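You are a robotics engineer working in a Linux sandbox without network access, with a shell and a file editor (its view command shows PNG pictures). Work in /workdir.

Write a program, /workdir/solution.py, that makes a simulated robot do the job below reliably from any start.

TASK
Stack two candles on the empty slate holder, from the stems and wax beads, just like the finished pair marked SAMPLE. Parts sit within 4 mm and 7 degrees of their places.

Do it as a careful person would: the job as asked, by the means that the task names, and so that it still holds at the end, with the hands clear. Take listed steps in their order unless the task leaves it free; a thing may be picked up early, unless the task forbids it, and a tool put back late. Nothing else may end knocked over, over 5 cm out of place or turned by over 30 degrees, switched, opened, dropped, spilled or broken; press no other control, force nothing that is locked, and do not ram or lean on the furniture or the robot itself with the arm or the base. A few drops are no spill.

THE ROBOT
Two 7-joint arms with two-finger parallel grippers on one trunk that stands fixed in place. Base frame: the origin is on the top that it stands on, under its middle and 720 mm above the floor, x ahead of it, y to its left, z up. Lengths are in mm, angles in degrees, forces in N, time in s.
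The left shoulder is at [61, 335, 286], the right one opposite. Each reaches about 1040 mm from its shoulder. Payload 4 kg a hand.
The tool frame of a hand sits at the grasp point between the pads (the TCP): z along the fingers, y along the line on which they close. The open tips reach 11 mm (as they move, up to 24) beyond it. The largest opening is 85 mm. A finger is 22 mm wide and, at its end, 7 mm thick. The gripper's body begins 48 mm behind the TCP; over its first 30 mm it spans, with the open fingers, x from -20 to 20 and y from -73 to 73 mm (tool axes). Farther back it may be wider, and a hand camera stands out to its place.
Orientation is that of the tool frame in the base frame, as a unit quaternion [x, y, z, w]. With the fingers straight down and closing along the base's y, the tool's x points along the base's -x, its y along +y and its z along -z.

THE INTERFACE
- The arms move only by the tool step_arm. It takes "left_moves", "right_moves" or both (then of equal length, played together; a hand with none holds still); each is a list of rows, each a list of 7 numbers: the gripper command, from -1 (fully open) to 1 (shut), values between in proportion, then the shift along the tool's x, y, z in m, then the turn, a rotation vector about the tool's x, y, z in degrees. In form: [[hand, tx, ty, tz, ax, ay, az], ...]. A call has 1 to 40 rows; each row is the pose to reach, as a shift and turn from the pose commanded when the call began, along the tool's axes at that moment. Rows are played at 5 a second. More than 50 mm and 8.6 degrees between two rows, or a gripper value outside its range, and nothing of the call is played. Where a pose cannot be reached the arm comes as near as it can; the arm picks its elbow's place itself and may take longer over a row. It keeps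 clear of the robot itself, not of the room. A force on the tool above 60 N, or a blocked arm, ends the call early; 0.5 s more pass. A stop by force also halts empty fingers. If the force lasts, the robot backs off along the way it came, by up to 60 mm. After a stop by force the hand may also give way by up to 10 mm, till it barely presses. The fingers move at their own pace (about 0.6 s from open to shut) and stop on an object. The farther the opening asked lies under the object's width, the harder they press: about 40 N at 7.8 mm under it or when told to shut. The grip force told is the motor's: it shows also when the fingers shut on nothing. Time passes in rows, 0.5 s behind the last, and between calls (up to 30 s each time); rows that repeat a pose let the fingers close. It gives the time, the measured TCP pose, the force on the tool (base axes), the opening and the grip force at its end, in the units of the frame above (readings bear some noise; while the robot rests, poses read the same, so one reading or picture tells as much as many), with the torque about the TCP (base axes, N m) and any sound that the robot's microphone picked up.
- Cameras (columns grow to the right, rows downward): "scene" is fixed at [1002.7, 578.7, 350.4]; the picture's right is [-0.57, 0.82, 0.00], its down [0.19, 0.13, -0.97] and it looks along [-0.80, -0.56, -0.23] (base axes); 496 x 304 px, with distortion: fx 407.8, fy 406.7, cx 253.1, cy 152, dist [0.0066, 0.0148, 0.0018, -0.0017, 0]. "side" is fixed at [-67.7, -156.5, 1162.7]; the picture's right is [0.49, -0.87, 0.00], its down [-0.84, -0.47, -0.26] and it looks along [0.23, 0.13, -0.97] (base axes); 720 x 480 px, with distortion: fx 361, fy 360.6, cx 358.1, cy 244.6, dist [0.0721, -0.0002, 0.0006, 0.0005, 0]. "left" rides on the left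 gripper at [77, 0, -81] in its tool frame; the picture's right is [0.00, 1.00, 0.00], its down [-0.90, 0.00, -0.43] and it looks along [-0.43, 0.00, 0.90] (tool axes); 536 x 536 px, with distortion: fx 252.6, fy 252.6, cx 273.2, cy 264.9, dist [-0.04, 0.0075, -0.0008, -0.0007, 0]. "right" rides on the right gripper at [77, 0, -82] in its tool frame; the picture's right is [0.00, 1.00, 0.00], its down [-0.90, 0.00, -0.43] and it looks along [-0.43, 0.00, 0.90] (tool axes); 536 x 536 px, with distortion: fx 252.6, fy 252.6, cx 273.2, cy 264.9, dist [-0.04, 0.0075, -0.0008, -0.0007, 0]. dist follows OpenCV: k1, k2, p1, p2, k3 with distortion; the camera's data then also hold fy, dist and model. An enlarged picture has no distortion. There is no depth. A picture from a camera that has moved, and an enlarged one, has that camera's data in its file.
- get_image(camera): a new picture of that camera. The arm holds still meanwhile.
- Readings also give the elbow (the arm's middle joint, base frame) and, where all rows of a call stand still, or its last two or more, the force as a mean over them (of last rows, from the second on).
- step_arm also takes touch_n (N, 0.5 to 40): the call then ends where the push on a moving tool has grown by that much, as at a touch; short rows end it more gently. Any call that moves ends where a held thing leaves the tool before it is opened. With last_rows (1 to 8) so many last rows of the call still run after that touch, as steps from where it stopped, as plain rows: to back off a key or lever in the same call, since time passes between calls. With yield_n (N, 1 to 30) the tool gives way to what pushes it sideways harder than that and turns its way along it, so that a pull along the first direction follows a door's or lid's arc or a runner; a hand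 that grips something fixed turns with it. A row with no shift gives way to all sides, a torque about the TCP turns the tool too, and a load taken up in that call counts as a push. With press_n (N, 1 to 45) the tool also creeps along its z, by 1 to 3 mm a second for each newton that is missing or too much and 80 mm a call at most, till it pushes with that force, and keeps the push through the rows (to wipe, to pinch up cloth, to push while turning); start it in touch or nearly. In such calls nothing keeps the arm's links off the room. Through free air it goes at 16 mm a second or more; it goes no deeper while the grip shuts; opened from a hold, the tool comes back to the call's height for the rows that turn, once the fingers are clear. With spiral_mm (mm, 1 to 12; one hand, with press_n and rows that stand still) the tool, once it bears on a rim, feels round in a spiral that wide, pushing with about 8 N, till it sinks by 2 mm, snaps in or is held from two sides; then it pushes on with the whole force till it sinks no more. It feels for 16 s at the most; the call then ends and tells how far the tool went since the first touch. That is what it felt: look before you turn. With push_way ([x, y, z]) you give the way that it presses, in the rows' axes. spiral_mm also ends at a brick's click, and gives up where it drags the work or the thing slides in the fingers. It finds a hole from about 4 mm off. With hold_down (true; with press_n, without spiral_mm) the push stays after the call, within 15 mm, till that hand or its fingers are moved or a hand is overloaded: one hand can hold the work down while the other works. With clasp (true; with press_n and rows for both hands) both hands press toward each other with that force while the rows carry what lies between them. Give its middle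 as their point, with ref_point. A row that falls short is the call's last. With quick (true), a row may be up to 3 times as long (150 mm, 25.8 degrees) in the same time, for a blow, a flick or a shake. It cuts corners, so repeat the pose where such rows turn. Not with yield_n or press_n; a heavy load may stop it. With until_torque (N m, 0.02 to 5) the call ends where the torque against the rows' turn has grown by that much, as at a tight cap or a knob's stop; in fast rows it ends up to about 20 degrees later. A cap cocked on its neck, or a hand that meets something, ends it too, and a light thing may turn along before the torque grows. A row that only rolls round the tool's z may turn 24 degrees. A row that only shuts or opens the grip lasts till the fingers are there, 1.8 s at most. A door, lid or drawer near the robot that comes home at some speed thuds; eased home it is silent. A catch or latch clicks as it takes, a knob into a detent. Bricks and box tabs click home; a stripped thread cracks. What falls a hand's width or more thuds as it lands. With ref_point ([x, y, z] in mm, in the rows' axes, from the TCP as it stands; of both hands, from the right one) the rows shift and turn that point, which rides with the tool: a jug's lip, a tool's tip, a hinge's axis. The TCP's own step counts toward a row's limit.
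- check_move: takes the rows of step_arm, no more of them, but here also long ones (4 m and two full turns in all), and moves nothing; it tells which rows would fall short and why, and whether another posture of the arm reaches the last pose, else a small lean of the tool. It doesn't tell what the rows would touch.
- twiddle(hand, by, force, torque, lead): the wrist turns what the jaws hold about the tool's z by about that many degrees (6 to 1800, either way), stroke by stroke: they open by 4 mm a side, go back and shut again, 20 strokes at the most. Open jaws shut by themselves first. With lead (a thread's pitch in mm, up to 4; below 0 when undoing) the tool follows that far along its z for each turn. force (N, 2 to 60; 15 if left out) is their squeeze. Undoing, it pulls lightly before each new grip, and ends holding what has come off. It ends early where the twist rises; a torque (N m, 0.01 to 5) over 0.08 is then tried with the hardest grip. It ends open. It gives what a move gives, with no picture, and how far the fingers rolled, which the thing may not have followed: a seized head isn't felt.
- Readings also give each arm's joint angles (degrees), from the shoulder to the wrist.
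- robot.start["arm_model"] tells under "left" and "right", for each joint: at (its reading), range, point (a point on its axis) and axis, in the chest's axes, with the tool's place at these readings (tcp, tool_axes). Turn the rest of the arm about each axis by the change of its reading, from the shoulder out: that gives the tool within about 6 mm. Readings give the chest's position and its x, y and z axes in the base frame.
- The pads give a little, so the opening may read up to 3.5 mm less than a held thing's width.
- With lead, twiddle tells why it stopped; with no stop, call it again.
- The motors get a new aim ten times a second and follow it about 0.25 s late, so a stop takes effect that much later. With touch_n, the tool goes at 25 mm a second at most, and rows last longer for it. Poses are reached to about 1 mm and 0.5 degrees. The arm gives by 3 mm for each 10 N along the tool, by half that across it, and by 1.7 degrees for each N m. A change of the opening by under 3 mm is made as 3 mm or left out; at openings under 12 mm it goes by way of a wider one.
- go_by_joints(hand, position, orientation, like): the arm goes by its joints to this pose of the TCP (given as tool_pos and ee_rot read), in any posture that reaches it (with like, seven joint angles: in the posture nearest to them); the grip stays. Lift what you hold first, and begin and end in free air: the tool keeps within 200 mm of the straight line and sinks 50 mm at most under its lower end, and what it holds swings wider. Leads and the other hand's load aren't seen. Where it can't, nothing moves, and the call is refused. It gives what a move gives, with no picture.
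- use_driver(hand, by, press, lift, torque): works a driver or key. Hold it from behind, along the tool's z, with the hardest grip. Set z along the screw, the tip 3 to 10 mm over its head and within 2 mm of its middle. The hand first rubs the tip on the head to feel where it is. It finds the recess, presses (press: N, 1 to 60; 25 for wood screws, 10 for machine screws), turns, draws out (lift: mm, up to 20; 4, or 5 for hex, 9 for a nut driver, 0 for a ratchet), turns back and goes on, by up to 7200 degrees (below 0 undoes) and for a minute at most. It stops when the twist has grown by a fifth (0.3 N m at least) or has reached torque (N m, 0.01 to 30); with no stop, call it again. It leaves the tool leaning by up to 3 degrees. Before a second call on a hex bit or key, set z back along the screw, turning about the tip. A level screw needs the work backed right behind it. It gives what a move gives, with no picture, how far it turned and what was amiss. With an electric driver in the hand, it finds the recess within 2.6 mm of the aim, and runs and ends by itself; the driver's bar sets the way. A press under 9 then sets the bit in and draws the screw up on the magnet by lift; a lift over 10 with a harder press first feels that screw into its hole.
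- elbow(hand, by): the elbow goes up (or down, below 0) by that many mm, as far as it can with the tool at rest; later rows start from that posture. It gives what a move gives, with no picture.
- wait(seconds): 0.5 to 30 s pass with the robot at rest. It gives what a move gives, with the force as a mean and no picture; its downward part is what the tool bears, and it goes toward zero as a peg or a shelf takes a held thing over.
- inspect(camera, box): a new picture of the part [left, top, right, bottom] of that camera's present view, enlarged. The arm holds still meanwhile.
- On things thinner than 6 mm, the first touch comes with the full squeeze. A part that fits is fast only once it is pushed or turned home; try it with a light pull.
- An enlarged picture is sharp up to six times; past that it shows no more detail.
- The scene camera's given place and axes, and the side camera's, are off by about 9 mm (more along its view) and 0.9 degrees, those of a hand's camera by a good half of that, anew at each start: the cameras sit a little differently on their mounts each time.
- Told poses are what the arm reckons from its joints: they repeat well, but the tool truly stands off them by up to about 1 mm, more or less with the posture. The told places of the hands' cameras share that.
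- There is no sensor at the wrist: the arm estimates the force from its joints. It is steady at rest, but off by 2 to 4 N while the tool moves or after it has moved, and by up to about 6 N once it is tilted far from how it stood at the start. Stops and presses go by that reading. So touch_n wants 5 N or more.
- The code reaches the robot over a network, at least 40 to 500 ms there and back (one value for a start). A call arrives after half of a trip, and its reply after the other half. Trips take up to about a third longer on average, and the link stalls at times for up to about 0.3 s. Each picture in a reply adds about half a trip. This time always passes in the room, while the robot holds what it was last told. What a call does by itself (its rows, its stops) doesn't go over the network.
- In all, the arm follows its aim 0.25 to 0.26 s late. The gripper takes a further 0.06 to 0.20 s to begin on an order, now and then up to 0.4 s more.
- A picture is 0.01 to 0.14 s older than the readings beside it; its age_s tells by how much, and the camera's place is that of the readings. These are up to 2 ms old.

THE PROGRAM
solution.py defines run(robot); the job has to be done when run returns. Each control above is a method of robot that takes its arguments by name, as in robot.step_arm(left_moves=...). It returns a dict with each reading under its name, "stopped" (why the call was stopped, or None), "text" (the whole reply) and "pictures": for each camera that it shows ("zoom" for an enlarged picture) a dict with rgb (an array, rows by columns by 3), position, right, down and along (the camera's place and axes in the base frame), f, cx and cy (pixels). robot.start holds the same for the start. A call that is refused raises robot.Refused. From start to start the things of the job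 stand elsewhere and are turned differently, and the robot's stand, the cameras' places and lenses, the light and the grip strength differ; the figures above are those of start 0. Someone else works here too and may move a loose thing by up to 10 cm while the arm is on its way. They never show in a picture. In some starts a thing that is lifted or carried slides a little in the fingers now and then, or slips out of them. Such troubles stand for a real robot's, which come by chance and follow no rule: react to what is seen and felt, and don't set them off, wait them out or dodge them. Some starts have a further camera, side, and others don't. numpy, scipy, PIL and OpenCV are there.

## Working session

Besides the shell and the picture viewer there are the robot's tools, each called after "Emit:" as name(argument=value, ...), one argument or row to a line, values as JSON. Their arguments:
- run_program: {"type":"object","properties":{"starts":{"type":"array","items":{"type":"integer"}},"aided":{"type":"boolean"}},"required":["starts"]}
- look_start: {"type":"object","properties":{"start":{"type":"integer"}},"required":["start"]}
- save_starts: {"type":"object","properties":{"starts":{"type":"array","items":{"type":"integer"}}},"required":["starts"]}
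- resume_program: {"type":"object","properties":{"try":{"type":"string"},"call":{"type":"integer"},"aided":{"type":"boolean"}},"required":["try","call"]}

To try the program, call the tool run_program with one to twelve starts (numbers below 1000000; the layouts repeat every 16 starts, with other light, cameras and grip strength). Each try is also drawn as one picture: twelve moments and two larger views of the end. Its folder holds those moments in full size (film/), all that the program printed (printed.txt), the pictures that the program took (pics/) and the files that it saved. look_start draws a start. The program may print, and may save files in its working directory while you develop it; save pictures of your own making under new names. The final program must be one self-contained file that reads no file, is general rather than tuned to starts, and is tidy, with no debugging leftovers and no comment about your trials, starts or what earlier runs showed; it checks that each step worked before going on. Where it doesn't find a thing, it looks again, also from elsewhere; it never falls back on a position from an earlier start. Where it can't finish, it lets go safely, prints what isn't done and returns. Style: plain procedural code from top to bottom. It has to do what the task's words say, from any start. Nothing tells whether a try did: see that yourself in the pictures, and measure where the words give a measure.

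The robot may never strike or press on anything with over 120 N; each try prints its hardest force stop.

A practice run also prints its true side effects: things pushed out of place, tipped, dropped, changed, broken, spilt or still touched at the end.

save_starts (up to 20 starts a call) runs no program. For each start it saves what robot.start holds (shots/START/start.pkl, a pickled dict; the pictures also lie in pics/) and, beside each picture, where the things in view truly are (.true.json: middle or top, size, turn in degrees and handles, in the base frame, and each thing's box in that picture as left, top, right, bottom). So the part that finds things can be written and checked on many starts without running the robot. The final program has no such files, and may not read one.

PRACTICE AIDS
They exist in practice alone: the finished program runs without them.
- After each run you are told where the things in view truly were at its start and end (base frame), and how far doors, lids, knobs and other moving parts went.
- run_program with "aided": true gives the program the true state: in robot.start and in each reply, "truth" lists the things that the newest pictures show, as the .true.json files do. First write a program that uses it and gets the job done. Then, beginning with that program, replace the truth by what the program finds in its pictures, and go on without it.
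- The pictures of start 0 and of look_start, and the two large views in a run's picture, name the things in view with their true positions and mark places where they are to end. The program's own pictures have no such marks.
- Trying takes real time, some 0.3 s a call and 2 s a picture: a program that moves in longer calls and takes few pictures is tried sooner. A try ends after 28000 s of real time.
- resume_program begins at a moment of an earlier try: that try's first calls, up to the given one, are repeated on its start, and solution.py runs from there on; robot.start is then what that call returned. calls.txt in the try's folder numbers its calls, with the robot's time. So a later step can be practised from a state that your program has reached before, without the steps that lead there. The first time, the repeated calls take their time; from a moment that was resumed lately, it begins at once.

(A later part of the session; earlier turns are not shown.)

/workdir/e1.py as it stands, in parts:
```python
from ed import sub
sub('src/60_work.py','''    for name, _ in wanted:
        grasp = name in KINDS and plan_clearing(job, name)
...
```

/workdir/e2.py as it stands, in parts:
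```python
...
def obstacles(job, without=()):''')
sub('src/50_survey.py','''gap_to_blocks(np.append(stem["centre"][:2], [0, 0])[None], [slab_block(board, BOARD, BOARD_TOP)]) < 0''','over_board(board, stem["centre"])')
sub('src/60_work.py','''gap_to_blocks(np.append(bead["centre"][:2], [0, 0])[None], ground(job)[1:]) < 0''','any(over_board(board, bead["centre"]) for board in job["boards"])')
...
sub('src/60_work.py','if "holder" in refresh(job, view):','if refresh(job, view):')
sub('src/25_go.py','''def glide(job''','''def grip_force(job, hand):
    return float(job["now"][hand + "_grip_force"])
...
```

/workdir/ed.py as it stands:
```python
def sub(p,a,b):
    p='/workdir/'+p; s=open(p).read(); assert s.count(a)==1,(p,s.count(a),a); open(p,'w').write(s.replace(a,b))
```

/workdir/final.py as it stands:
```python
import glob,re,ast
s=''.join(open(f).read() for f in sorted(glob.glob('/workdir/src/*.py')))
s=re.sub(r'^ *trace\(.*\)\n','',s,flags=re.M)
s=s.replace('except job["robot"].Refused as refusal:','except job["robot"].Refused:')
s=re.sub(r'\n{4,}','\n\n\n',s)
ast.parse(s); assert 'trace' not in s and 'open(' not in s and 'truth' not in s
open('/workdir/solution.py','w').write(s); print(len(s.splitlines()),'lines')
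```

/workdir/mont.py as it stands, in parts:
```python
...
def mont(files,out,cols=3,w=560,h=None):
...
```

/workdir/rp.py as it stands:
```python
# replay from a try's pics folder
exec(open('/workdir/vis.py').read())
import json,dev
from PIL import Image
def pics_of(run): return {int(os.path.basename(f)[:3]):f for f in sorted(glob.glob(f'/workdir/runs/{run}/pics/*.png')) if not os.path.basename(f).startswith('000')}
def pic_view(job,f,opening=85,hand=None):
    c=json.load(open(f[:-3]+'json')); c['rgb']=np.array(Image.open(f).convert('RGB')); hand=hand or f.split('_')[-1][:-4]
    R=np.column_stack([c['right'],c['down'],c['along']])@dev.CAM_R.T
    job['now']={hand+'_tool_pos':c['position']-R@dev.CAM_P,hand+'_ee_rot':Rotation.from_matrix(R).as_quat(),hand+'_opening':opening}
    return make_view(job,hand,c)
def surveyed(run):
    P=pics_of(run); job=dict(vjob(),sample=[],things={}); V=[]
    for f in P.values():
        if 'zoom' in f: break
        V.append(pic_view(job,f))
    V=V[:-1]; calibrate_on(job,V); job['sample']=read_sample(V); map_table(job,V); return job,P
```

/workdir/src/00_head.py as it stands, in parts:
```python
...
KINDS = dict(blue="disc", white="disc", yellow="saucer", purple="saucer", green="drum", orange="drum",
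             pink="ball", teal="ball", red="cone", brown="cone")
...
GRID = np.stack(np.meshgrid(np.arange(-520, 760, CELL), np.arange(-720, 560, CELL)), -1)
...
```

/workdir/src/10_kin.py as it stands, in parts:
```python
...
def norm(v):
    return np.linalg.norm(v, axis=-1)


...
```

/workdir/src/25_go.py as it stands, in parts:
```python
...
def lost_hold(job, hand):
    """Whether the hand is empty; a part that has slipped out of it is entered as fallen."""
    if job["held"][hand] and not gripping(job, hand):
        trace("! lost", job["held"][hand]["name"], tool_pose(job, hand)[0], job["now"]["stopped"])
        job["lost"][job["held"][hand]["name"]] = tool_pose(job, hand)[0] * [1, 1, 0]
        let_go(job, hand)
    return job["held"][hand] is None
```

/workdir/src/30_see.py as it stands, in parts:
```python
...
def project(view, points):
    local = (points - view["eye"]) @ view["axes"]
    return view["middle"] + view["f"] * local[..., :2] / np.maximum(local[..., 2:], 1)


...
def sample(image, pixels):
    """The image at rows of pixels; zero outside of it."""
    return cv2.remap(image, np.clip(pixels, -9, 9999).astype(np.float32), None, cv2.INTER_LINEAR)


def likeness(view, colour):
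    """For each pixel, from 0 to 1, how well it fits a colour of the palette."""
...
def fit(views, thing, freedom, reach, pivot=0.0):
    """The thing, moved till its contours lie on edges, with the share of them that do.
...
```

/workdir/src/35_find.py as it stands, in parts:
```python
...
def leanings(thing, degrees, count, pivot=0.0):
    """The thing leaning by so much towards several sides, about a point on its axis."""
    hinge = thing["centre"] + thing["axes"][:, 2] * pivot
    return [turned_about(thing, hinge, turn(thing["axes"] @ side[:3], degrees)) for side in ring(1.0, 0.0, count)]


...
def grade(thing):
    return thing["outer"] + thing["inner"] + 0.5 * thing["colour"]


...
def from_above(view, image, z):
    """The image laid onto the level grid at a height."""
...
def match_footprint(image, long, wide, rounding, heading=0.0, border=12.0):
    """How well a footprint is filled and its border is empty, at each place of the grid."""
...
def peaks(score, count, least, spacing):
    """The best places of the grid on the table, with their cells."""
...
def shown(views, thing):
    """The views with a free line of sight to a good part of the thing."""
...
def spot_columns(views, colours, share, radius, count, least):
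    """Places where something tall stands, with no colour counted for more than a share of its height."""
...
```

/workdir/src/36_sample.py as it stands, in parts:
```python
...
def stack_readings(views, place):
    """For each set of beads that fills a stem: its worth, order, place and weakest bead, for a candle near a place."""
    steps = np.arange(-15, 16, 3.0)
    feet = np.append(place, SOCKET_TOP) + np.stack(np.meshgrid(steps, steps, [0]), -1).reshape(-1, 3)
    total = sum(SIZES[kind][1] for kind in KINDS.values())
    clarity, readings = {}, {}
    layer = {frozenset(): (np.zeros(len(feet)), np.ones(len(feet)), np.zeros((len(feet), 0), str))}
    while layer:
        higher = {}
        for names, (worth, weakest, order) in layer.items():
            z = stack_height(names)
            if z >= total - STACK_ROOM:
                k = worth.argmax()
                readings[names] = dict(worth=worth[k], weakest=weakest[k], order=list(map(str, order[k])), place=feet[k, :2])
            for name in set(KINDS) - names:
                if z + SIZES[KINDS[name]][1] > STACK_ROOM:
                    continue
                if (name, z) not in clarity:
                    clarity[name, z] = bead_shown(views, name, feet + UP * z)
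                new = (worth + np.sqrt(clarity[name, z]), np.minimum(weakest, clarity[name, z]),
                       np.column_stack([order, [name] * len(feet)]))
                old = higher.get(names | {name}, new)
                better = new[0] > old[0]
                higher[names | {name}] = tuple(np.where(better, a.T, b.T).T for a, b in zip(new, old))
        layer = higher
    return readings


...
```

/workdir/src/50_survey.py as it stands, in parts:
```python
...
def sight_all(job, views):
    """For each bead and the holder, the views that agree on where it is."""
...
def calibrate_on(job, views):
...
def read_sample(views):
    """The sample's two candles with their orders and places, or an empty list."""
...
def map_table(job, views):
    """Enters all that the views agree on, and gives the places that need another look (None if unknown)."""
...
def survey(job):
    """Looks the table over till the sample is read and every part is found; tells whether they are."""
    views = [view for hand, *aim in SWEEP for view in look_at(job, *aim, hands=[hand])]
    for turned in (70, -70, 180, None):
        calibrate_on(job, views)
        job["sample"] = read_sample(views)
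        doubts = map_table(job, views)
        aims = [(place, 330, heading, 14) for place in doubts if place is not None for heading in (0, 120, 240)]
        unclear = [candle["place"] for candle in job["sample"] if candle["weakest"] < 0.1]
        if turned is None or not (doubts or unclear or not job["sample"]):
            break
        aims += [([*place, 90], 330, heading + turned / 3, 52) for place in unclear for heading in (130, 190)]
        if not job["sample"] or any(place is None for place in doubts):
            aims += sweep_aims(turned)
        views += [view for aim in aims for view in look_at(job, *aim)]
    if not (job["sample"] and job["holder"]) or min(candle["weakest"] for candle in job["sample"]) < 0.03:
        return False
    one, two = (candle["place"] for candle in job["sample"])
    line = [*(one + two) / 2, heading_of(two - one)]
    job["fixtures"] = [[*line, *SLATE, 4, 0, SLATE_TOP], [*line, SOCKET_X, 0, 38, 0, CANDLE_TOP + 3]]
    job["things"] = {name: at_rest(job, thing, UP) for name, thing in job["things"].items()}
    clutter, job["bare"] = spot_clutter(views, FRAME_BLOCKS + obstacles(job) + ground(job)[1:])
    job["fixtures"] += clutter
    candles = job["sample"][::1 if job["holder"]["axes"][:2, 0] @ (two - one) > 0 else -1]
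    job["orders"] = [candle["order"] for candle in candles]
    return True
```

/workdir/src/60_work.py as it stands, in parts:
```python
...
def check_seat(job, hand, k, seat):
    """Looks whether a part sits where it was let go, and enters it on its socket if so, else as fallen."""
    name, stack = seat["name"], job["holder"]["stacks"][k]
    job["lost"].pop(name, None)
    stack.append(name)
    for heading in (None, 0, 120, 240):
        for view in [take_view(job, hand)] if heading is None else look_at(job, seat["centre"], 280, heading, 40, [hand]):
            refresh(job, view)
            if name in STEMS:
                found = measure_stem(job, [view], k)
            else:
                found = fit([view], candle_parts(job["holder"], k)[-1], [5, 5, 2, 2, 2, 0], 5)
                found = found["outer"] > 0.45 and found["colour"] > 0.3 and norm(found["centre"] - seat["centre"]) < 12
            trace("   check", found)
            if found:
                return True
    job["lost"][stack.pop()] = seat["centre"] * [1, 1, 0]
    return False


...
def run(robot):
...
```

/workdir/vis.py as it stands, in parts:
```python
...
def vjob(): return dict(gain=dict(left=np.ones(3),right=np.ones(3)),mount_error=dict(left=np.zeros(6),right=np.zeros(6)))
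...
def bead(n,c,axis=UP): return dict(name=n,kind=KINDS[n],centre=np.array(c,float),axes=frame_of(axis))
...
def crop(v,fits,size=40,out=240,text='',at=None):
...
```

View /workdir/v/a.png

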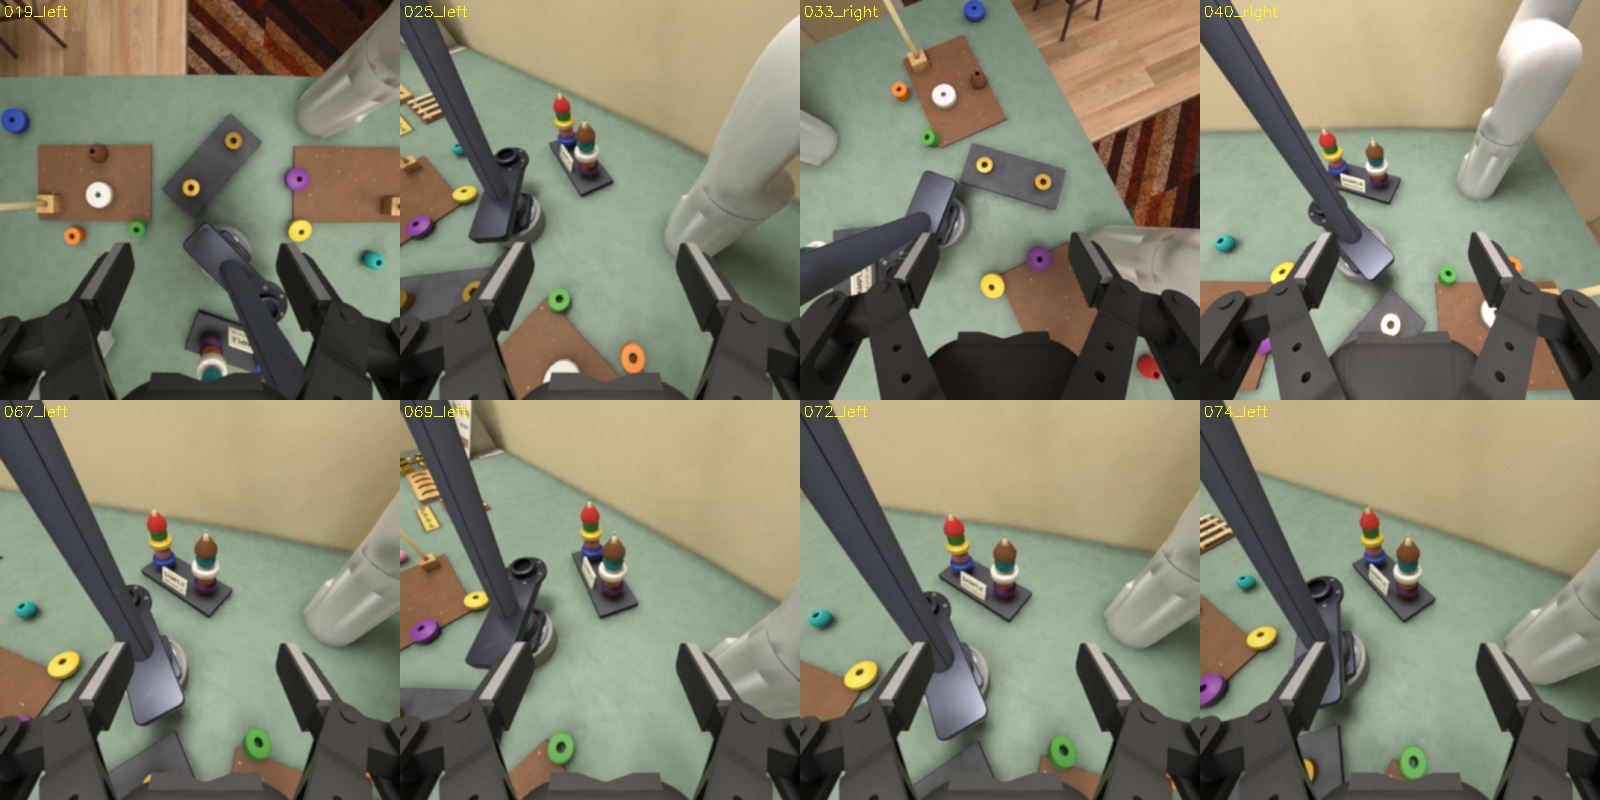

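```bash
cd /workdir && cat > t43.py <<'E'
exec(open('/workdir/rp.py').read())
from multiprocessing import Pool
GOOD=[['blue','pink','yellow','green','red'],['purple','orange','white','teal','brown']]
def one(run):
    P=pics_of(run); job=dict(vjob(),sample=[],things={}); F=[]
    for f in P.values():
        if 'zoom' in f: F=F[:-1]; break
        F.append(f)
    F=[f for f in F if f.endswith(('left.png','right.png'))]
    if len(F)<9: return None
    out=[]
    for n in sorted({min(12,len(F)),len(F)}):
        V=[pic_view(job,f) for f in F[:n]]; job['sample']=[]
        calibrate_on(job,V); t=time.time(); S=read_sample(V); t=time.time()-t
        C=np.array(spot_columns(V,[x for x in KINDS if x!='white'],0.22,12,5,0.05))
        out.append('%s n%d %s weak %s off %s %.0fs'%(run[9:],n,'ok' if sorted(c['order'] for c in S)==GOOD else 'WRONG',[round(float(c['weakest']),2) for c in S],[int(abs(C-c['place']).max(1).min()) for c in S],t))
    return ' | '.join(out)
cv2.setNumThreads(1)
D={d.split('start')[1]:d[5:] for p in sys.argv[1:] for d in sorted(glob.glob(f'runs/{p}*')) if len(glob.glob(d+'/pics/*.png'))>11}
for r in Pool(2).imap(one,D.values()):
    if r: print(r,flush=True)
E
python - <<'E'
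from ed import sub
sub('src/36_sample.py','steps = np.arange(-15, 16, 3.0)','steps = np.arange(-30, 31, 3.0)')
E
python t43.py 018 027 028 04[0-478]
```

```text
10 n11 ok weak [0.82, 0.84] off [12, 11] 15s
12 n11 ok weak [0.4, 0.72] off [11, 10] 15s
14 n11 ok weak [0.62, 0.73] off [12, 14] 16s
15 n11 ok weak [0.81, 0.61] off [17, 15] 15s
24 n12 ok weak [0.85, 0.71] off [14, 16] 17s | 24 n14 ok weak [0.86, 0.71] off [14, 14] 18s
25 n11 ok weak [0.86, 0.81] off [10, 14] 15s
26 n11 ok weak [0.85, 0.96] off [10, 10] 15s
27 n11 ok weak [0.82, 0.35] off [8, 7] 15s
28 n11 ok weak [0.53, 0.81] off [12, 12] 15s
29 n11 ok weak [0.91, 0.68] off [10, 13] 15s
30 n11 ok weak [0.52, 0.7] off [9, 11] 15s
31 n11 ok weak [0.84, 0.57] off [9, 2] 15s
32 n11 ok weak [0.79, 0.72] off [18, 1] 14s
33 n11 ok weak [0.8, 0.7] off [15, 13] 14s
34 n11 ok weak [0.91, 0.77] off [7, 11] 15s
35 n11 ok weak [0.78, 0.59] off [10, 9] 15s
36 n12 ok weak [0.8, 0.87] off [12, 8] 16s | 36 n20 ok weak [0.8, 0.87] off [12, 8] 27s
37 n11 ok weak [0.48, 0.89] off [14, 11] 15s
38 n11 ok weak [0.76, 0.8] off [14, 15] 15s
39 n11 ok weak [0.82, 0.8] off [13, 15] 15s
40 n12 ok weak [0.91, 0.67] off [10, 14] 17s | 40 n17 ok weak [0.9, 0.66] off [10, 7] 23s
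41 n11 ok weak [0.83, 0.79] off [5, 15] 16s
42 n12 ok weak [0.81, 0.85] off [9, 12] 17s
43 n12 ok weak [0.85, 0.31] off [18, 15] 16s
44 n12 ok weak [0.49, 0.79] off [10, 12] 16s
45 n12 ok weak [0.82, 0.63] off [17, 14] 16s
46 n12 ok weak [0.46, 0.54] off [11, 9] 16s
52 n12 ok weak [0.77, 0.94] off [15, 13] 16s
Still running in the background as job /tmp/bash_jobs.1000/11206e4e04bd (pid 11524).
```

```bash
tail -n +29 /tmp/bash_jobs.1000/11206e4e04bd/stdout; cat /tmp/bash_jobs.1000/11206e4e04bd/stderr
```

```text
11 n12 ok weak [0.88, 0.35] off [16, 13] 16s
13 n12 ok weak [0.89, 0.73] off [7, 9] 16s
2 n12 ok weak [0.96, 0.79] off [7, 14] 16s
7 n12 ok weak [0.89, 0.83] off [7, 14] 16s
47 n12 ok weak [0.82, 0.65] off [9, 13] 17s
48 n12 ok weak [0.82, 0.68] off [5, 3] 16s
49 n12 ok weak [0.86, 0.83] off [14, 3] 16s
50 n12 ok weak [0.89, 0.77] off [10, 14] 17s
51 n12 ok weak [0.78, 0.49] off [7, 7] 16s
53 n12 ok weak [0.5, 0.84] off [14, 16] 15s
54 n12 ok weak [0.83, 0.73] off [11, 14] 16s
55 n12 ok weak [0.88, 0.76] off [11, 13] 16s
56 n12 ok weak [0.91, 0.77] off [6, 18] 16s | 56 n27 ok weak [0.88, 0.81] off [9, 13] 34s
57 n12 ok weak [0.87, 0.77] off [14, 15] 16s
58 n12 ok weak [0.81, 0.86] off [9, 12] 16s
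59 n12 ok weak [0.76, 0.35] off [20, 13] 17s | 59 n14 ok weak [0.82, 0.67] off [15, 13] 22s
60 n12 ok weak [0.56, 0.69] off [18, 11] 18s
61 n12 ok weak [0.83, 0.49] off [20, 16] 19s | 61 n18 ok weak [0.8, 0.72] off [18, 16] 27s
62 n12 ok weak [0.58, 0.69] off [9, 12] 19s
63 n12 ok weak [0.84, 0.72] off [9, 10] 19s
67 n12 ok weak [0.88, 0.63] off [10, 12] 18s
68 n12 ok weak [0.83, 0.84] off [9, 14] 18s
```

```bash
cd /workdir && python - <<'E'
from ed import sub
sub('src/50_survey.py','if candle["weakest"] < 0.1]','if candle["weakest"] < 0.25]')
sub('src/50_survey.py','for candle in job["sample"]) < 0.03:','for candle in job["sample"]) < 0.08:')
sub('src/25_go.py','''        job["lost"][job["held"][hand]["name"]] = tool_pose''','''        print("Slipped out of the hand:", job["held"][hand]["name"])
        job["lost"][job["held"][hand]["name"]] = tool_pose''')
sub('src/60_work.py','''    job["lost"][stack.pop()] =''','''    print("Not seen on its seat:", name)
    job["lost"][stack.pop()] =''')
E
cat > t44.py <<'E'
exec(open('/workdir/rp.py').read())
P=pics_of('047_start56'); job=dict(vjob(),sample=[],things={}); V=[pic_view(job,f) for f in list(P.values())[:12]]
calibrate_on(job,V); job['sample']=read_sample(V); d=map_table(job,V); print(d,list(job['things']),len(job['boards']),{k:len(g) for k,g in sight_all(job,V).items()})
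Z=[f for f in pics_of('047_start59').values() if 'zoom' in f]; mont(Z,'v/a.png',10,150)
E
python t44.py
```

```text
[None] ['blue', 'white', 'yellow', 'purple', 'green', 'orange', 'pink', 'teal', 'red', 'first stem', 'second stem'] 2 {'blue': 2, 'white': 6, 'yellow': 6, 'purple': 6, 'green': 9, 'orange': 6, 'pink': 8, 'teal': 8, 'red': 6, 'brown': 0, 'holder': 6}
```

View /workdir/v/a.png

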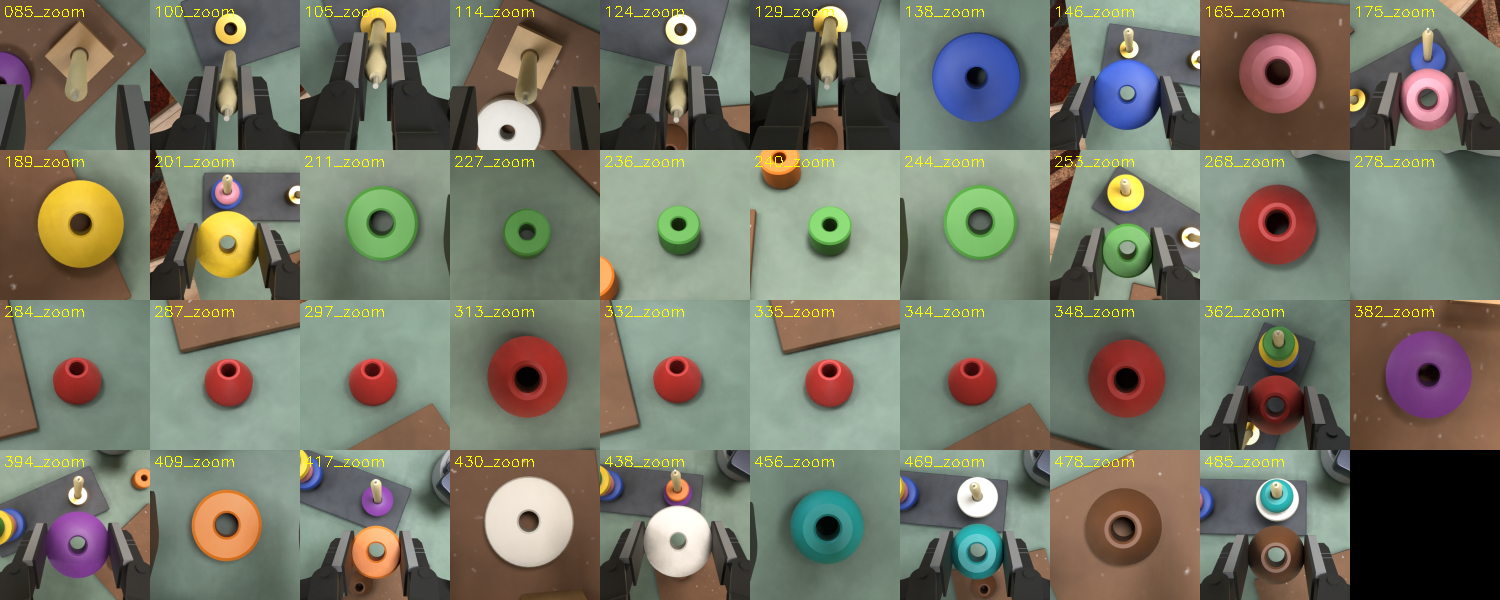

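```bash
cd /workdir && cat > t45.py <<'E'
exec(open('/workdir/rp.py').read())
P=pics_of('047_start56'); job=dict(vjob(),sample=[],things={}); V=[pic_view(job,f) for f in list(P.values())[:27]]
calibrate_on(job,V[:12]); ims=[]
for i,v in enumerate(V):
    g=bead('brown',[414,273,17])
    if not shown([v],g): continue
    score=match_footprint(from_above(v,likeness(v,'brown'),21),0,0,19,border=14)
    near=norm(GRID-[414,273])<15; pk=peaks(score,8,0.1,25); rank=[k for k,(p,c) in enumerate(pk) if norm(p-[414,273])<20]
    f=max([fit([v],x,[20,20,3,10,10,0],4) for x in [g]+leanings(g,15,4)],key=grade)
    print(i,int(norm(v['eye']-g['centre'])),'score %.2f'%score[near].max(),rank,'%.2f/%.2f/%.2f grade %.2f'%(f['outer'],f['inner'],f['colour'],grade(f)),sample(v['hsv'],project(v,g['centre'])[None,None])[0,0])
    ims.append(crop(v,f,60,200,str(i)))
mont(ims,'v/a.png',7,200)
from multiprocessing import Pool
def one(run):
    F=list(pics_of(run).values())[:11]; job=dict(vjob(),sample=[],things={}); V=[pic_view(job,f) for f in F]; calibrate_on(job,V)
    G=sight_all(job,V); return run[9:]+':'+','.join(k+str(len(g)) for k,g in G.items() if len(g)<2)
cv2.setNumThreads(1)
print([r for r in Pool(2).map(one,[d[5:] for d in sorted(glob.glob('runs/04[123478]*'))]) if r[-1]!=':'])
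E
python t45.py
```

```text
0 428 score 0.37 [0] 0.58/0.89/0.35 grade 1.65 [22.49  0.53  0.51]
1 367 score 0.70 [0] 1.00/1.00/0.68 grade 2.34 [15.26  0.75  0.1 ]
2 370 score 0.72 [0] 0.90/1.00/0.75 grade 2.28 [24.14  0.6   0.32]
12 428 score 0.56 [0] 0.75/0.79/0.70 grade 1.88 [23.73  0.59  0.36]
13 377 score 0.66 [0] 0.72/0.79/0.76 grade 1.89 [22.56  0.56  0.39]
14 381 score 0.46 [0] 0.75/0.96/0.55 grade 1.99 [24.02  0.55  0.37]
24 329 score 0.71 [0] 0.61/0.75/0.77 grade 1.74 [25.06  0.67  0.31]
25 329 score 0.78 [0] 0.90/0.71/0.84 grade 2.04 [24.03  0.62  0.46]
26 327 score 0.57 [0] 1.00/1.00/0.68 grade 2.34 [22.98  0.62  0.18]
['36:brown1', '44:pink1', '46:red1', '56:brown0', '60:pink1', '62:red1']
```

View /workdir/v/a.png

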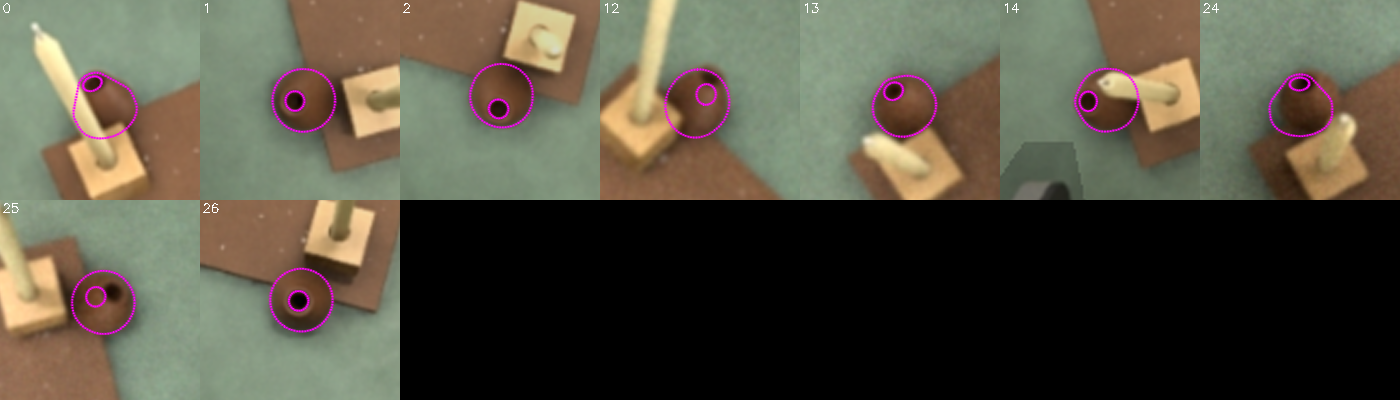

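```bash
cd /workdir && python final.py && cp solution.py final_v3.py && diff final_v2.py final_v3.py
```

```text
1911 lines
525a526
>         print("Slipped out of the hand:", job["held"][hand]["name"])
979c980
<     steps = np.arange(-15, 16, 3.0)
---
>     steps = np.arange(-30, 31, 3.0)
1372c1373
<         unclear = [candle["place"] for candle in job["sample"] if candle["weakest"] < 0.1]
---
>         unclear = [candle["place"] for candle in job["sample"] if candle["weakest"] < 0.25]
1379c1380
<     if not (job["sample"] and job["holder"]) or min(candle["weakest"] for candle in job["sample"]) < 0.03:
---
>     if not (job["sample"] and job["holder"]) or min(candle["weakest"] for candle in job["sample"]) < 0.08:
1734a1736
>     print("Not seen on its seat:", name)
```

Emit:
run_program(
  starts=[64,65,66,69,70,77],
)

```text
start 64: the program ran to its end; ended at 765 s after 308 calls; force stops 0; side effects: none; picture: runs/049_start64/film.png
truly, at the start (base frame, mm): slate holder middle [121.0, -109.0, 17.0], turned -163.0 degrees; wax stem middle [-180.0, -304.0, 79.0], turned 135.0 degrees; wax stem middle [304.0, 180.0, 79.0], turned 135.0 degrees; blue wax bead middle [430.0, 199.0, 8.0], turned -72.0 degrees; pink wax bead middle [-165.0, -430.0, 14.0], turned -139.0 degrees; yellow wax bead middle [-89.0, -167.0, 16.0], turned -162.0 degrees; green wax bead middle [118.0, 114.0, 11.0], turned 31.0 degrees; red wax bead middle [-37.0, -388.0, 13.0], turned 37.0 degrees; purple wax bead middle [-139.0, -334.0, 16.0], turned 138.0 degrees; orange wax bead middle [211.0, 218.0, 11.0], turned -169.0 degrees; white wax bead middle [239.0, 109.0, 14.0], turned 54.0 degrees; teal wax bead middle [-243.0, -296.0, 14.0], turned 50.0 degrees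; brown wax bead middle [318.0, 30.0, 19.0], turned -109.0 degrees; right bead board middle [276.0, 92.0, 15.0], turned 45.0 degrees
truly, at the end (base frame, mm): slate holder middle [121.0, -109.0, 17.0], turned -163.0 degrees; wax stem middle [65.0, -127.0, 89.0], turned 113.0 degrees; wax stem middle [176.0, -93.0, 89.0], turned -79.0 degrees; blue wax bead middle [65.0, -128.0, 42.0], turned -127.0 degrees; pink wax bead middle [65.0, -127.0, 64.0], turned -5.0 degrees; yellow wax bead middle [65.0, -128.0, 88.0], turned -179.0 degrees; green wax bead middle [65.0, -128.0, 109.0], turned 90.0 degrees; red wax bead middle [64.0, -127.0, 133.0], turned 142.0 degrees; purple wax bead middle [177.0, -93.0, 44.0], turned 121.0 degrees; orange wax bead middle [177.0, -93.0, 65.0], turned 107.0 degrees; white wax bead middle [177.0, -93.0, 84.0], turned 9.0 degrees; teal wax bead middle [176.0, -94.0, 106.0], turned -5.0 degrees; brown wax bead middle [175.0, -94.0, 133.0], turned -109.0 degrees
The sample shows, from the bottom up: [['blue', 'pink', 'yellow', 'green', 'red'], ['purple', 'orange', 'white', 'teal', 'brown']]
Both candles are stacked and stand upright.

start 65: the program ran to its end; ended at 947 s after 354 calls; force stops 0; side effects: none; picture: runs/049_start65/film.png
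truly, at the start (base frame, mm): slate holder middle [117.0, -155.0, 17.0], turned -11.0 degrees; wax stem middle [-180.0, -304.0, 79.0], turned 135.0 degrees; wax stem middle [304.0, 180.0, 79.0], turned 135.0 degrees; blue wax bead middle [441.0, 171.0, 8.0], turned -65.0 degrees; pink wax bead middle [-91.0, -475.0, 14.0], turned 125.0 degrees; yellow wax bead middle [-94.0, -170.0, 16.0], turned -97.0 degrees; green wax bead middle [118.0, 31.0, 11.0], turned 98.0 degrees; red wax bead middle [-156.0, -355.0, 19.0], turned -132.0 degrees; purple wax bead middle [-18.0, -238.0, 16.0], turned -51.0 degrees; orange wax bead middle [223.0, 218.0, 11.0], turned -96.0 degrees; white wax bead middle [252.0, -49.0, 13.0], turned -175.0 degrees; teal wax bead middle [-140.0, -226.0, 20.0], turned 16.0 degrees; brown wax bead middle [305.0, 62.0, 19.0], turned 135.0 degrees; right bead board middle [276.0, 92.0, 15.0], turned 45.0 degrees
truly, at the end (base frame, mm): slate holder middle [117.0, -155.0, 17.0], turned -11.0 degrees; wax stem middle [174.0, -166.0, 89.0], turned 85.0 degrees; wax stem middle [59.0, -144.0, 89.0], turned -67.0 degrees; blue wax bead middle [174.0, -167.0, 42.0], turned 48.0 degrees; pink wax bead middle [173.0, -167.0, 64.0], turned 1.0 degrees; yellow wax bead middle [175.0, -167.0, 88.0], turned -96.0 degrees; green wax bead middle [174.0, -167.0, 109.0], turned 61.0 degrees; red wax bead middle [175.0, -165.0, 133.0], turned -109.0 degrees; purple wax bead middle [60.0, -143.0, 44.0], turned -14.0 degrees; orange wax bead middle [59.0, -144.0, 65.0], turned -45.0 degrees; white wax bead middle [59.0, -144.0, 84.0], turned 139.0 degrees; teal wax bead middle [60.0, -144.0, 106.0], turned 5.0 degrees; brown wax bead middle [60.0, -145.0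, 133.0], turned 136.0 degrees
The sample shows, from the bottom up: [['blue', 'pink', 'yellow', 'green', 'red'], ['purple', 'orange', 'white', 'teal', 'brown']]
Both candles are stacked and stand upright.

start 66: the program ran to its end; ended at 806 s after 314 calls; force stops 0; side effects: none; picture: runs/049_start66/film.png
truly, at the start (base frame, mm): slate holder middle [131.0, -136.0, 17.0], turned 18.0 degrees; wax stem middle [-180.0, -304.0, 79.0], turned 135.0 degrees; wax stem middle [304.0, 180.0, 79.0], turned 135.0 degrees; blue wax bead middle [399.0, 216.0, 8.0], turned 28.0 degrees; pink wax bead middle [-177.0, -421.0, 14.0], turned -31.0 degrees; yellow wax bead middle [-67.0, -161.0, 16.0], turned -172.0 degrees; green wax bead middle [194.0, 117.0, 17.0], turned -50.0 degrees; red wax bead middle [-55.0, -367.0, 16.0], turned -71.0 degrees; purple wax bead middle [-12.0, -264.0, 16.0], turned -50.0 degrees; orange wax bead middle [217.0, 182.0, 11.0], turned 100.0 degrees; white wax bead middle [241.0, 26.0, 14.0], turned 132.0 degrees; teal wax bead middle [-248.0, -225.0, 14.0], turned -162.0 degrees; brown wax bead middle [339.0, 29.0, 17.0], turned -171.0 degrees; right bead board middle [276.0, 92.0, 15.0], turned 45.0 degrees
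truly, at the end (base frame, mm): slate holder middle [131.0, -136.0, 17.0], turned 18.0 degrees; wax stem middle [76.0, -154.0, 89.0], turned 96.0 degrees; wax stem middle [186.0, -119.0, 89.0], turned -86.0 degrees; blue wax bead middle [76.0, -154.0, 42.0], turned 172.0 degrees; pink wax bead middle [76.0, -154.0, 64.0], turned -82.0 degrees; yellow wax bead middle [76.0, -155.0, 88.0], turned -157.0 degrees; green wax bead middle [75.0, -155.0, 109.0], turned 8.0 degrees; red wax bead middle [76.0, -155.0, 133.0], turned -176.0 degrees; purple wax bead middle [186.0, -119.0, 44.0], turned -81.0 degrees; orange wax bead middle [187.0, -118.0, 65.0], turned 24.0 degrees; white wax bead middle [187.0, -119.0, 84.0], turned 110.0 degrees; teal wax bead middle [187.0, -119.0, 106.0], turned -176.0 degrees; brown wax bead middle [187.0, -119.0, 133.0], turned -131.0 degrees
The sample shows, from the bottom up: [['blue', 'pink', 'yellow', 'green', 'red'], ['purple', 'orange', 'white', 'teal', 'brown']]
Both candles are stacked and stand upright.

start 69: the program ran to its end; ended at 842 s after 311 calls; force stops 0; side effects: none; picture: runs/049_start69/film.png
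truly, at the start (base frame, mm): slate holder middle [104.0, -115.0, 17.0], turned 49.0 degrees; wax stem middle [-180.0, -304.0, 79.0], turned 135.0 degrees; wax stem middle [307.0, 177.0, 79.0], turned 140.0 degrees; blue wax bead middle [355.0, 159.0, 14.0], turned -37.0 degrees; pink wax bead middle [-62.0, -409.0, 14.0], turned -71.0 degrees; yellow wax bead middle [-75.0, -221.0, 16.0], turned -175.0 degrees; green wax bead middle [112.0, 97.0, 11.0], turned 108.0 degrees; red wax bead middle [-158.0, -373.0, 19.0], turned -35.0 degrees; purple wax bead middle [-56.0, -136.0, 14.0], turned 37.0 degrees; orange wax bead middle [154.0, 148.0, 11.0], turned 161.0 degrees; white wax bead middle [247.0, -26.0, 14.0], turned 110.0 degrees; teal wax bead middle [-223.0, -197.0, 14.0], turned 27.0 degrees; brown wax bead middle [302.0, 38.0, 19.0], turned -41.0 degrees; right bead board middle [287.0, 87.0, 15.0], turned 50.0 degrees
truly, at the end (base frame, mm): slate holder middle [104.0, -115.0, 17.0], turned 49.0 degrees; wax stem middle [66.0, -158.0, 89.0], turned 93.0 degrees; wax stem middle [142.0, -71.0, 89.0], turned -69.0 degrees; blue wax bead middle [66.0, -158.0, 42.0], turned -52.0 degrees; pink wax bead middle [66.0, -158.0, 64.0], turned -146.0 degrees; yellow wax bead middle [66.0, -158.0, 88.0], turned 72.0 degrees; green wax bead middle [66.0, -159.0, 109.0], turned 169.0 degrees; red wax bead middle [65.0, -158.0, 133.0], turned -117.0 degrees; purple wax bead middle [142.0, -71.0, 44.0], turned 98.0 degrees; orange wax bead middle [142.0, -71.0, 65.0], turned -168.0 degrees; white wax bead middle [141.0, -71.0, 84.0], turned 102.0 degrees; teal wax bead middle [141.0, -71.0, 106.0], turned -27.0 degrees; brown wax bead middle [142.0, -71.0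, 133.0], turned -49.0 degrees
The sample shows, from the bottom up: [['blue', 'pink', 'yellow', 'green', 'red'], ['purple', 'orange', 'white', 'teal', 'brown']]
Both candles are stacked and stand upright.

start 70: the program ran to its end; ended at 1111 s after 382 calls; force stops 0; side effects: none; picture: runs/049_start70/film.png
truly, at the start (base frame, mm): slate holder middle [132.0, -136.0, 17.0], turned 36.0 degrees; wax stem middle [-180.0, -304.0, 79.0], turned 135.0 degrees; wax stem middle [295.0, 166.0, 79.0], turned 136.0 degrees; blue wax bead middle [417.0, 199.0, 8.0], turned 177.0 degrees; pink wax bead middle [-127.0, -478.0, 14.0], turned 97.0 degrees; yellow wax bead middle [-69.0, -214.0, 16.0], turned -83.0 degrees; green wax bead middle [146.0, 54.0, 17.0], turned 20.0 degrees; red wax bead middle [-102.0, -418.0, 16.0], turned -133.0 degrees; purple wax bead middle [-4.0, -247.0, 16.0], turned 135.0 degrees; orange wax bead middle [187.0, 160.0, 11.0], turned -75.0 degrees; white wax bead middle [258.0, -43.0, 14.0], turned 66.0 degrees; teal wax bead middle [-273.0, -316.0, 14.0], turned 113.0 degrees; brown wax bead middle [287.0, 79.0, 19.0], turned -87.0 degrees; right bead board middle [269.0, 78.0, 15.0], turned 46.0 degrees
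truly, at the end (base frame, mm): slate holder middle [132.0, -136.0, 17.0], turned 36.0 degrees; wax stem middle [179.0, -102.0, 89.0], turned 66.0 degrees; wax stem middle [85.0, -171.0, 89.0], turned 141.0 degrees; blue wax bead middle [85.0, -171.0, 42.0], turned -40.0 degrees; pink wax bead middle [85.0, -171.0, 64.0], turned 9.0 degrees; yellow wax bead middle [86.0, -171.0, 88.0], turned 141.0 degrees; green wax bead middle [85.0, -171.0, 109.0], turned 65.0 degrees; red wax bead middle [85.0, -171.0, 133.0], turned 123.0 degrees; purple wax bead middle [179.0, -102.0, 44.0], turned 14.0 degrees; orange wax bead middle [179.0, -102.0, 65.0], turned -31.0 degrees; white wax bead middle [179.0, -102.0, 84.0], turned 65.0 degrees; teal wax bead middle [178.0, -102.0, 106.0], turned 53.0 degrees; brown wax bead middle [178.0, -103.0, 133.0], turned -72.0 degrees
The sample shows, from the bottom up: [['blue', 'pink', 'yellow', 'green', 'red'], ['purple', 'orange', 'white', 'teal', 'brown']]
Slipped out of the hand: purple
Both candles are stacked and stand upright.

start 77: the program ran to its end; ended at 748 s after 317 calls; force stops 0; side effects: none; picture: runs/049_start77/film.png
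truly, at the start (base frame, mm): slate holder middle [132.0, -100.0, 17.0], turned 93.0 degrees; wax stem middle [-180.0, -304.0, 79.0], turned 135.0 degrees; wax stem middle [304.0, 180.0, 79.0], turned 135.0 degrees; blue wax bead middle [479.0, 118.0, 8.0], turned 71.0 degrees; pink wax bead middle [-201.0, -410.0, 14.0], turned 2.0 degrees; yellow wax bead middle [-80.0, -135.0, 13.0], turned -139.0 degrees; green wax bead middle [147.0, 87.0, 15.0], turned -76.0 degrees; red wax bead middle [-126.0, -465.0, 13.0], turned 31.0 degrees; purple wax bead middle [-4.0, -200.0, 16.0], turned -103.0 degrees; orange wax bead middle [226.0, 192.0, 11.0], turned -103.0 degrees; white wax bead middle [246.0, 96.0, 14.0], turned 50.0 degrees; teal wax bead middle [-232.0, -200.0, 14.0], turned -6.0 degrees; brown wax bead middle [308.0, 42.0, 19.0], turned -50.0 degrees; right bead board middle [276.0, 92.0, 15.0], turned 45.0 degrees
truly, at the end (base frame, mm): slate holder middle [132.0, -100.0, 17.0], turned 93.0 degrees; wax stem middle [135.0, -159.0, 89.0], turned 83.0 degrees; wax stem middle [129.0, -43.0, 89.0], turned -71.0 degrees; blue wax bead middle [135.0, -159.0, 42.0], turned 175.0 degrees; pink wax bead middle [136.0, -159.0, 64.0], turned -88.0 degrees; yellow wax bead middle [136.0, -158.0, 88.0], turned -116.0 degrees; green wax bead middle [135.0, -159.0, 109.0], turned 8.0 degrees; red wax bead middle [135.0, -159.0, 133.0], turned -89.0 degrees; purple wax bead middle [129.0, -42.0, 44.0], turned -157.0 degrees; orange wax bead middle [128.0, -43.0, 65.0], turned -50.0 degrees; white wax bead middle [129.0, -43.0, 84.0], turned 58.0 degrees; teal wax bead middle [129.0, -42.0, 106.0], turned -66.0 degrees; brown wax bead middle [129.0, -44.0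, 133.0], turned -59.0 degrees
The sample shows, from the bottom up: [['blue', 'pink', 'yellow', 'green', 'red'], ['purple', 'orange', 'white', 'teal', 'brown']]
Both candles are stacked and stand upright.
```

```bash
cd /workdir && cmp solution.py final_v3.py && wc -l solution.py && cat off.py && ls
```

```text
1911 solution.py
# usage: off.py hx hy yaw x y x y ...  -> distance of each point from the nearest socket axis
import sys,numpy as np
for a in sys.argv[1:]:
    v=np.array(a.split(),float); S=v[:2]+np.outer([-58,58],[np.cos(np.radians(v[2])),np.sin(np.radians(v[2]))])
    print(np.round([np.linalg.norm(S-p,axis=1).min() for p in v[3:].reshape(-1,2)],1))
__pycache__
aided.py
build.sh
collect.py
common.py
dev.py
devhooks.py
drophook.py
e1.py
e2.py
ed.py
ev.py
feas.py
final.py
final_v1.py
final_v2.py
final_v3.py
good_v1.py
good_v2.py
good_v3.py
good_v4.py
good_v5.py
held.pkl
job51.pkl
job_green.pkl
job_red.pkl
mkheld.py
mont.py
off.py
pics
push.py
rl.py
roughhook.py
rp.py
runs
shots
slabrows.npy
solution.py
src
start0
stemhook.py
surveys.py
t1.py
t10.py
t11.py
t12.py
t13.py
t14.py
t15.py
t16.py
t17.py
t18.py
t19.py
t2.py
t20.py
t21.py
t22.py
t23.py
t24.py
t25.py
t26.py
t27.py
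t28.py
t29.py
t3.py
t30.py
t31.py
t32.py
t33.py
t34.py
t35.py
t36.py
t37.py
t38.py
t39.py
t4.py
t40.py
t41.py
t42.py
t43.py
t44.py
t45.py
t5.py
t6.py
t7.py
t8.py
t9.py
uphook.py
v
vis.py
wrap.py
```

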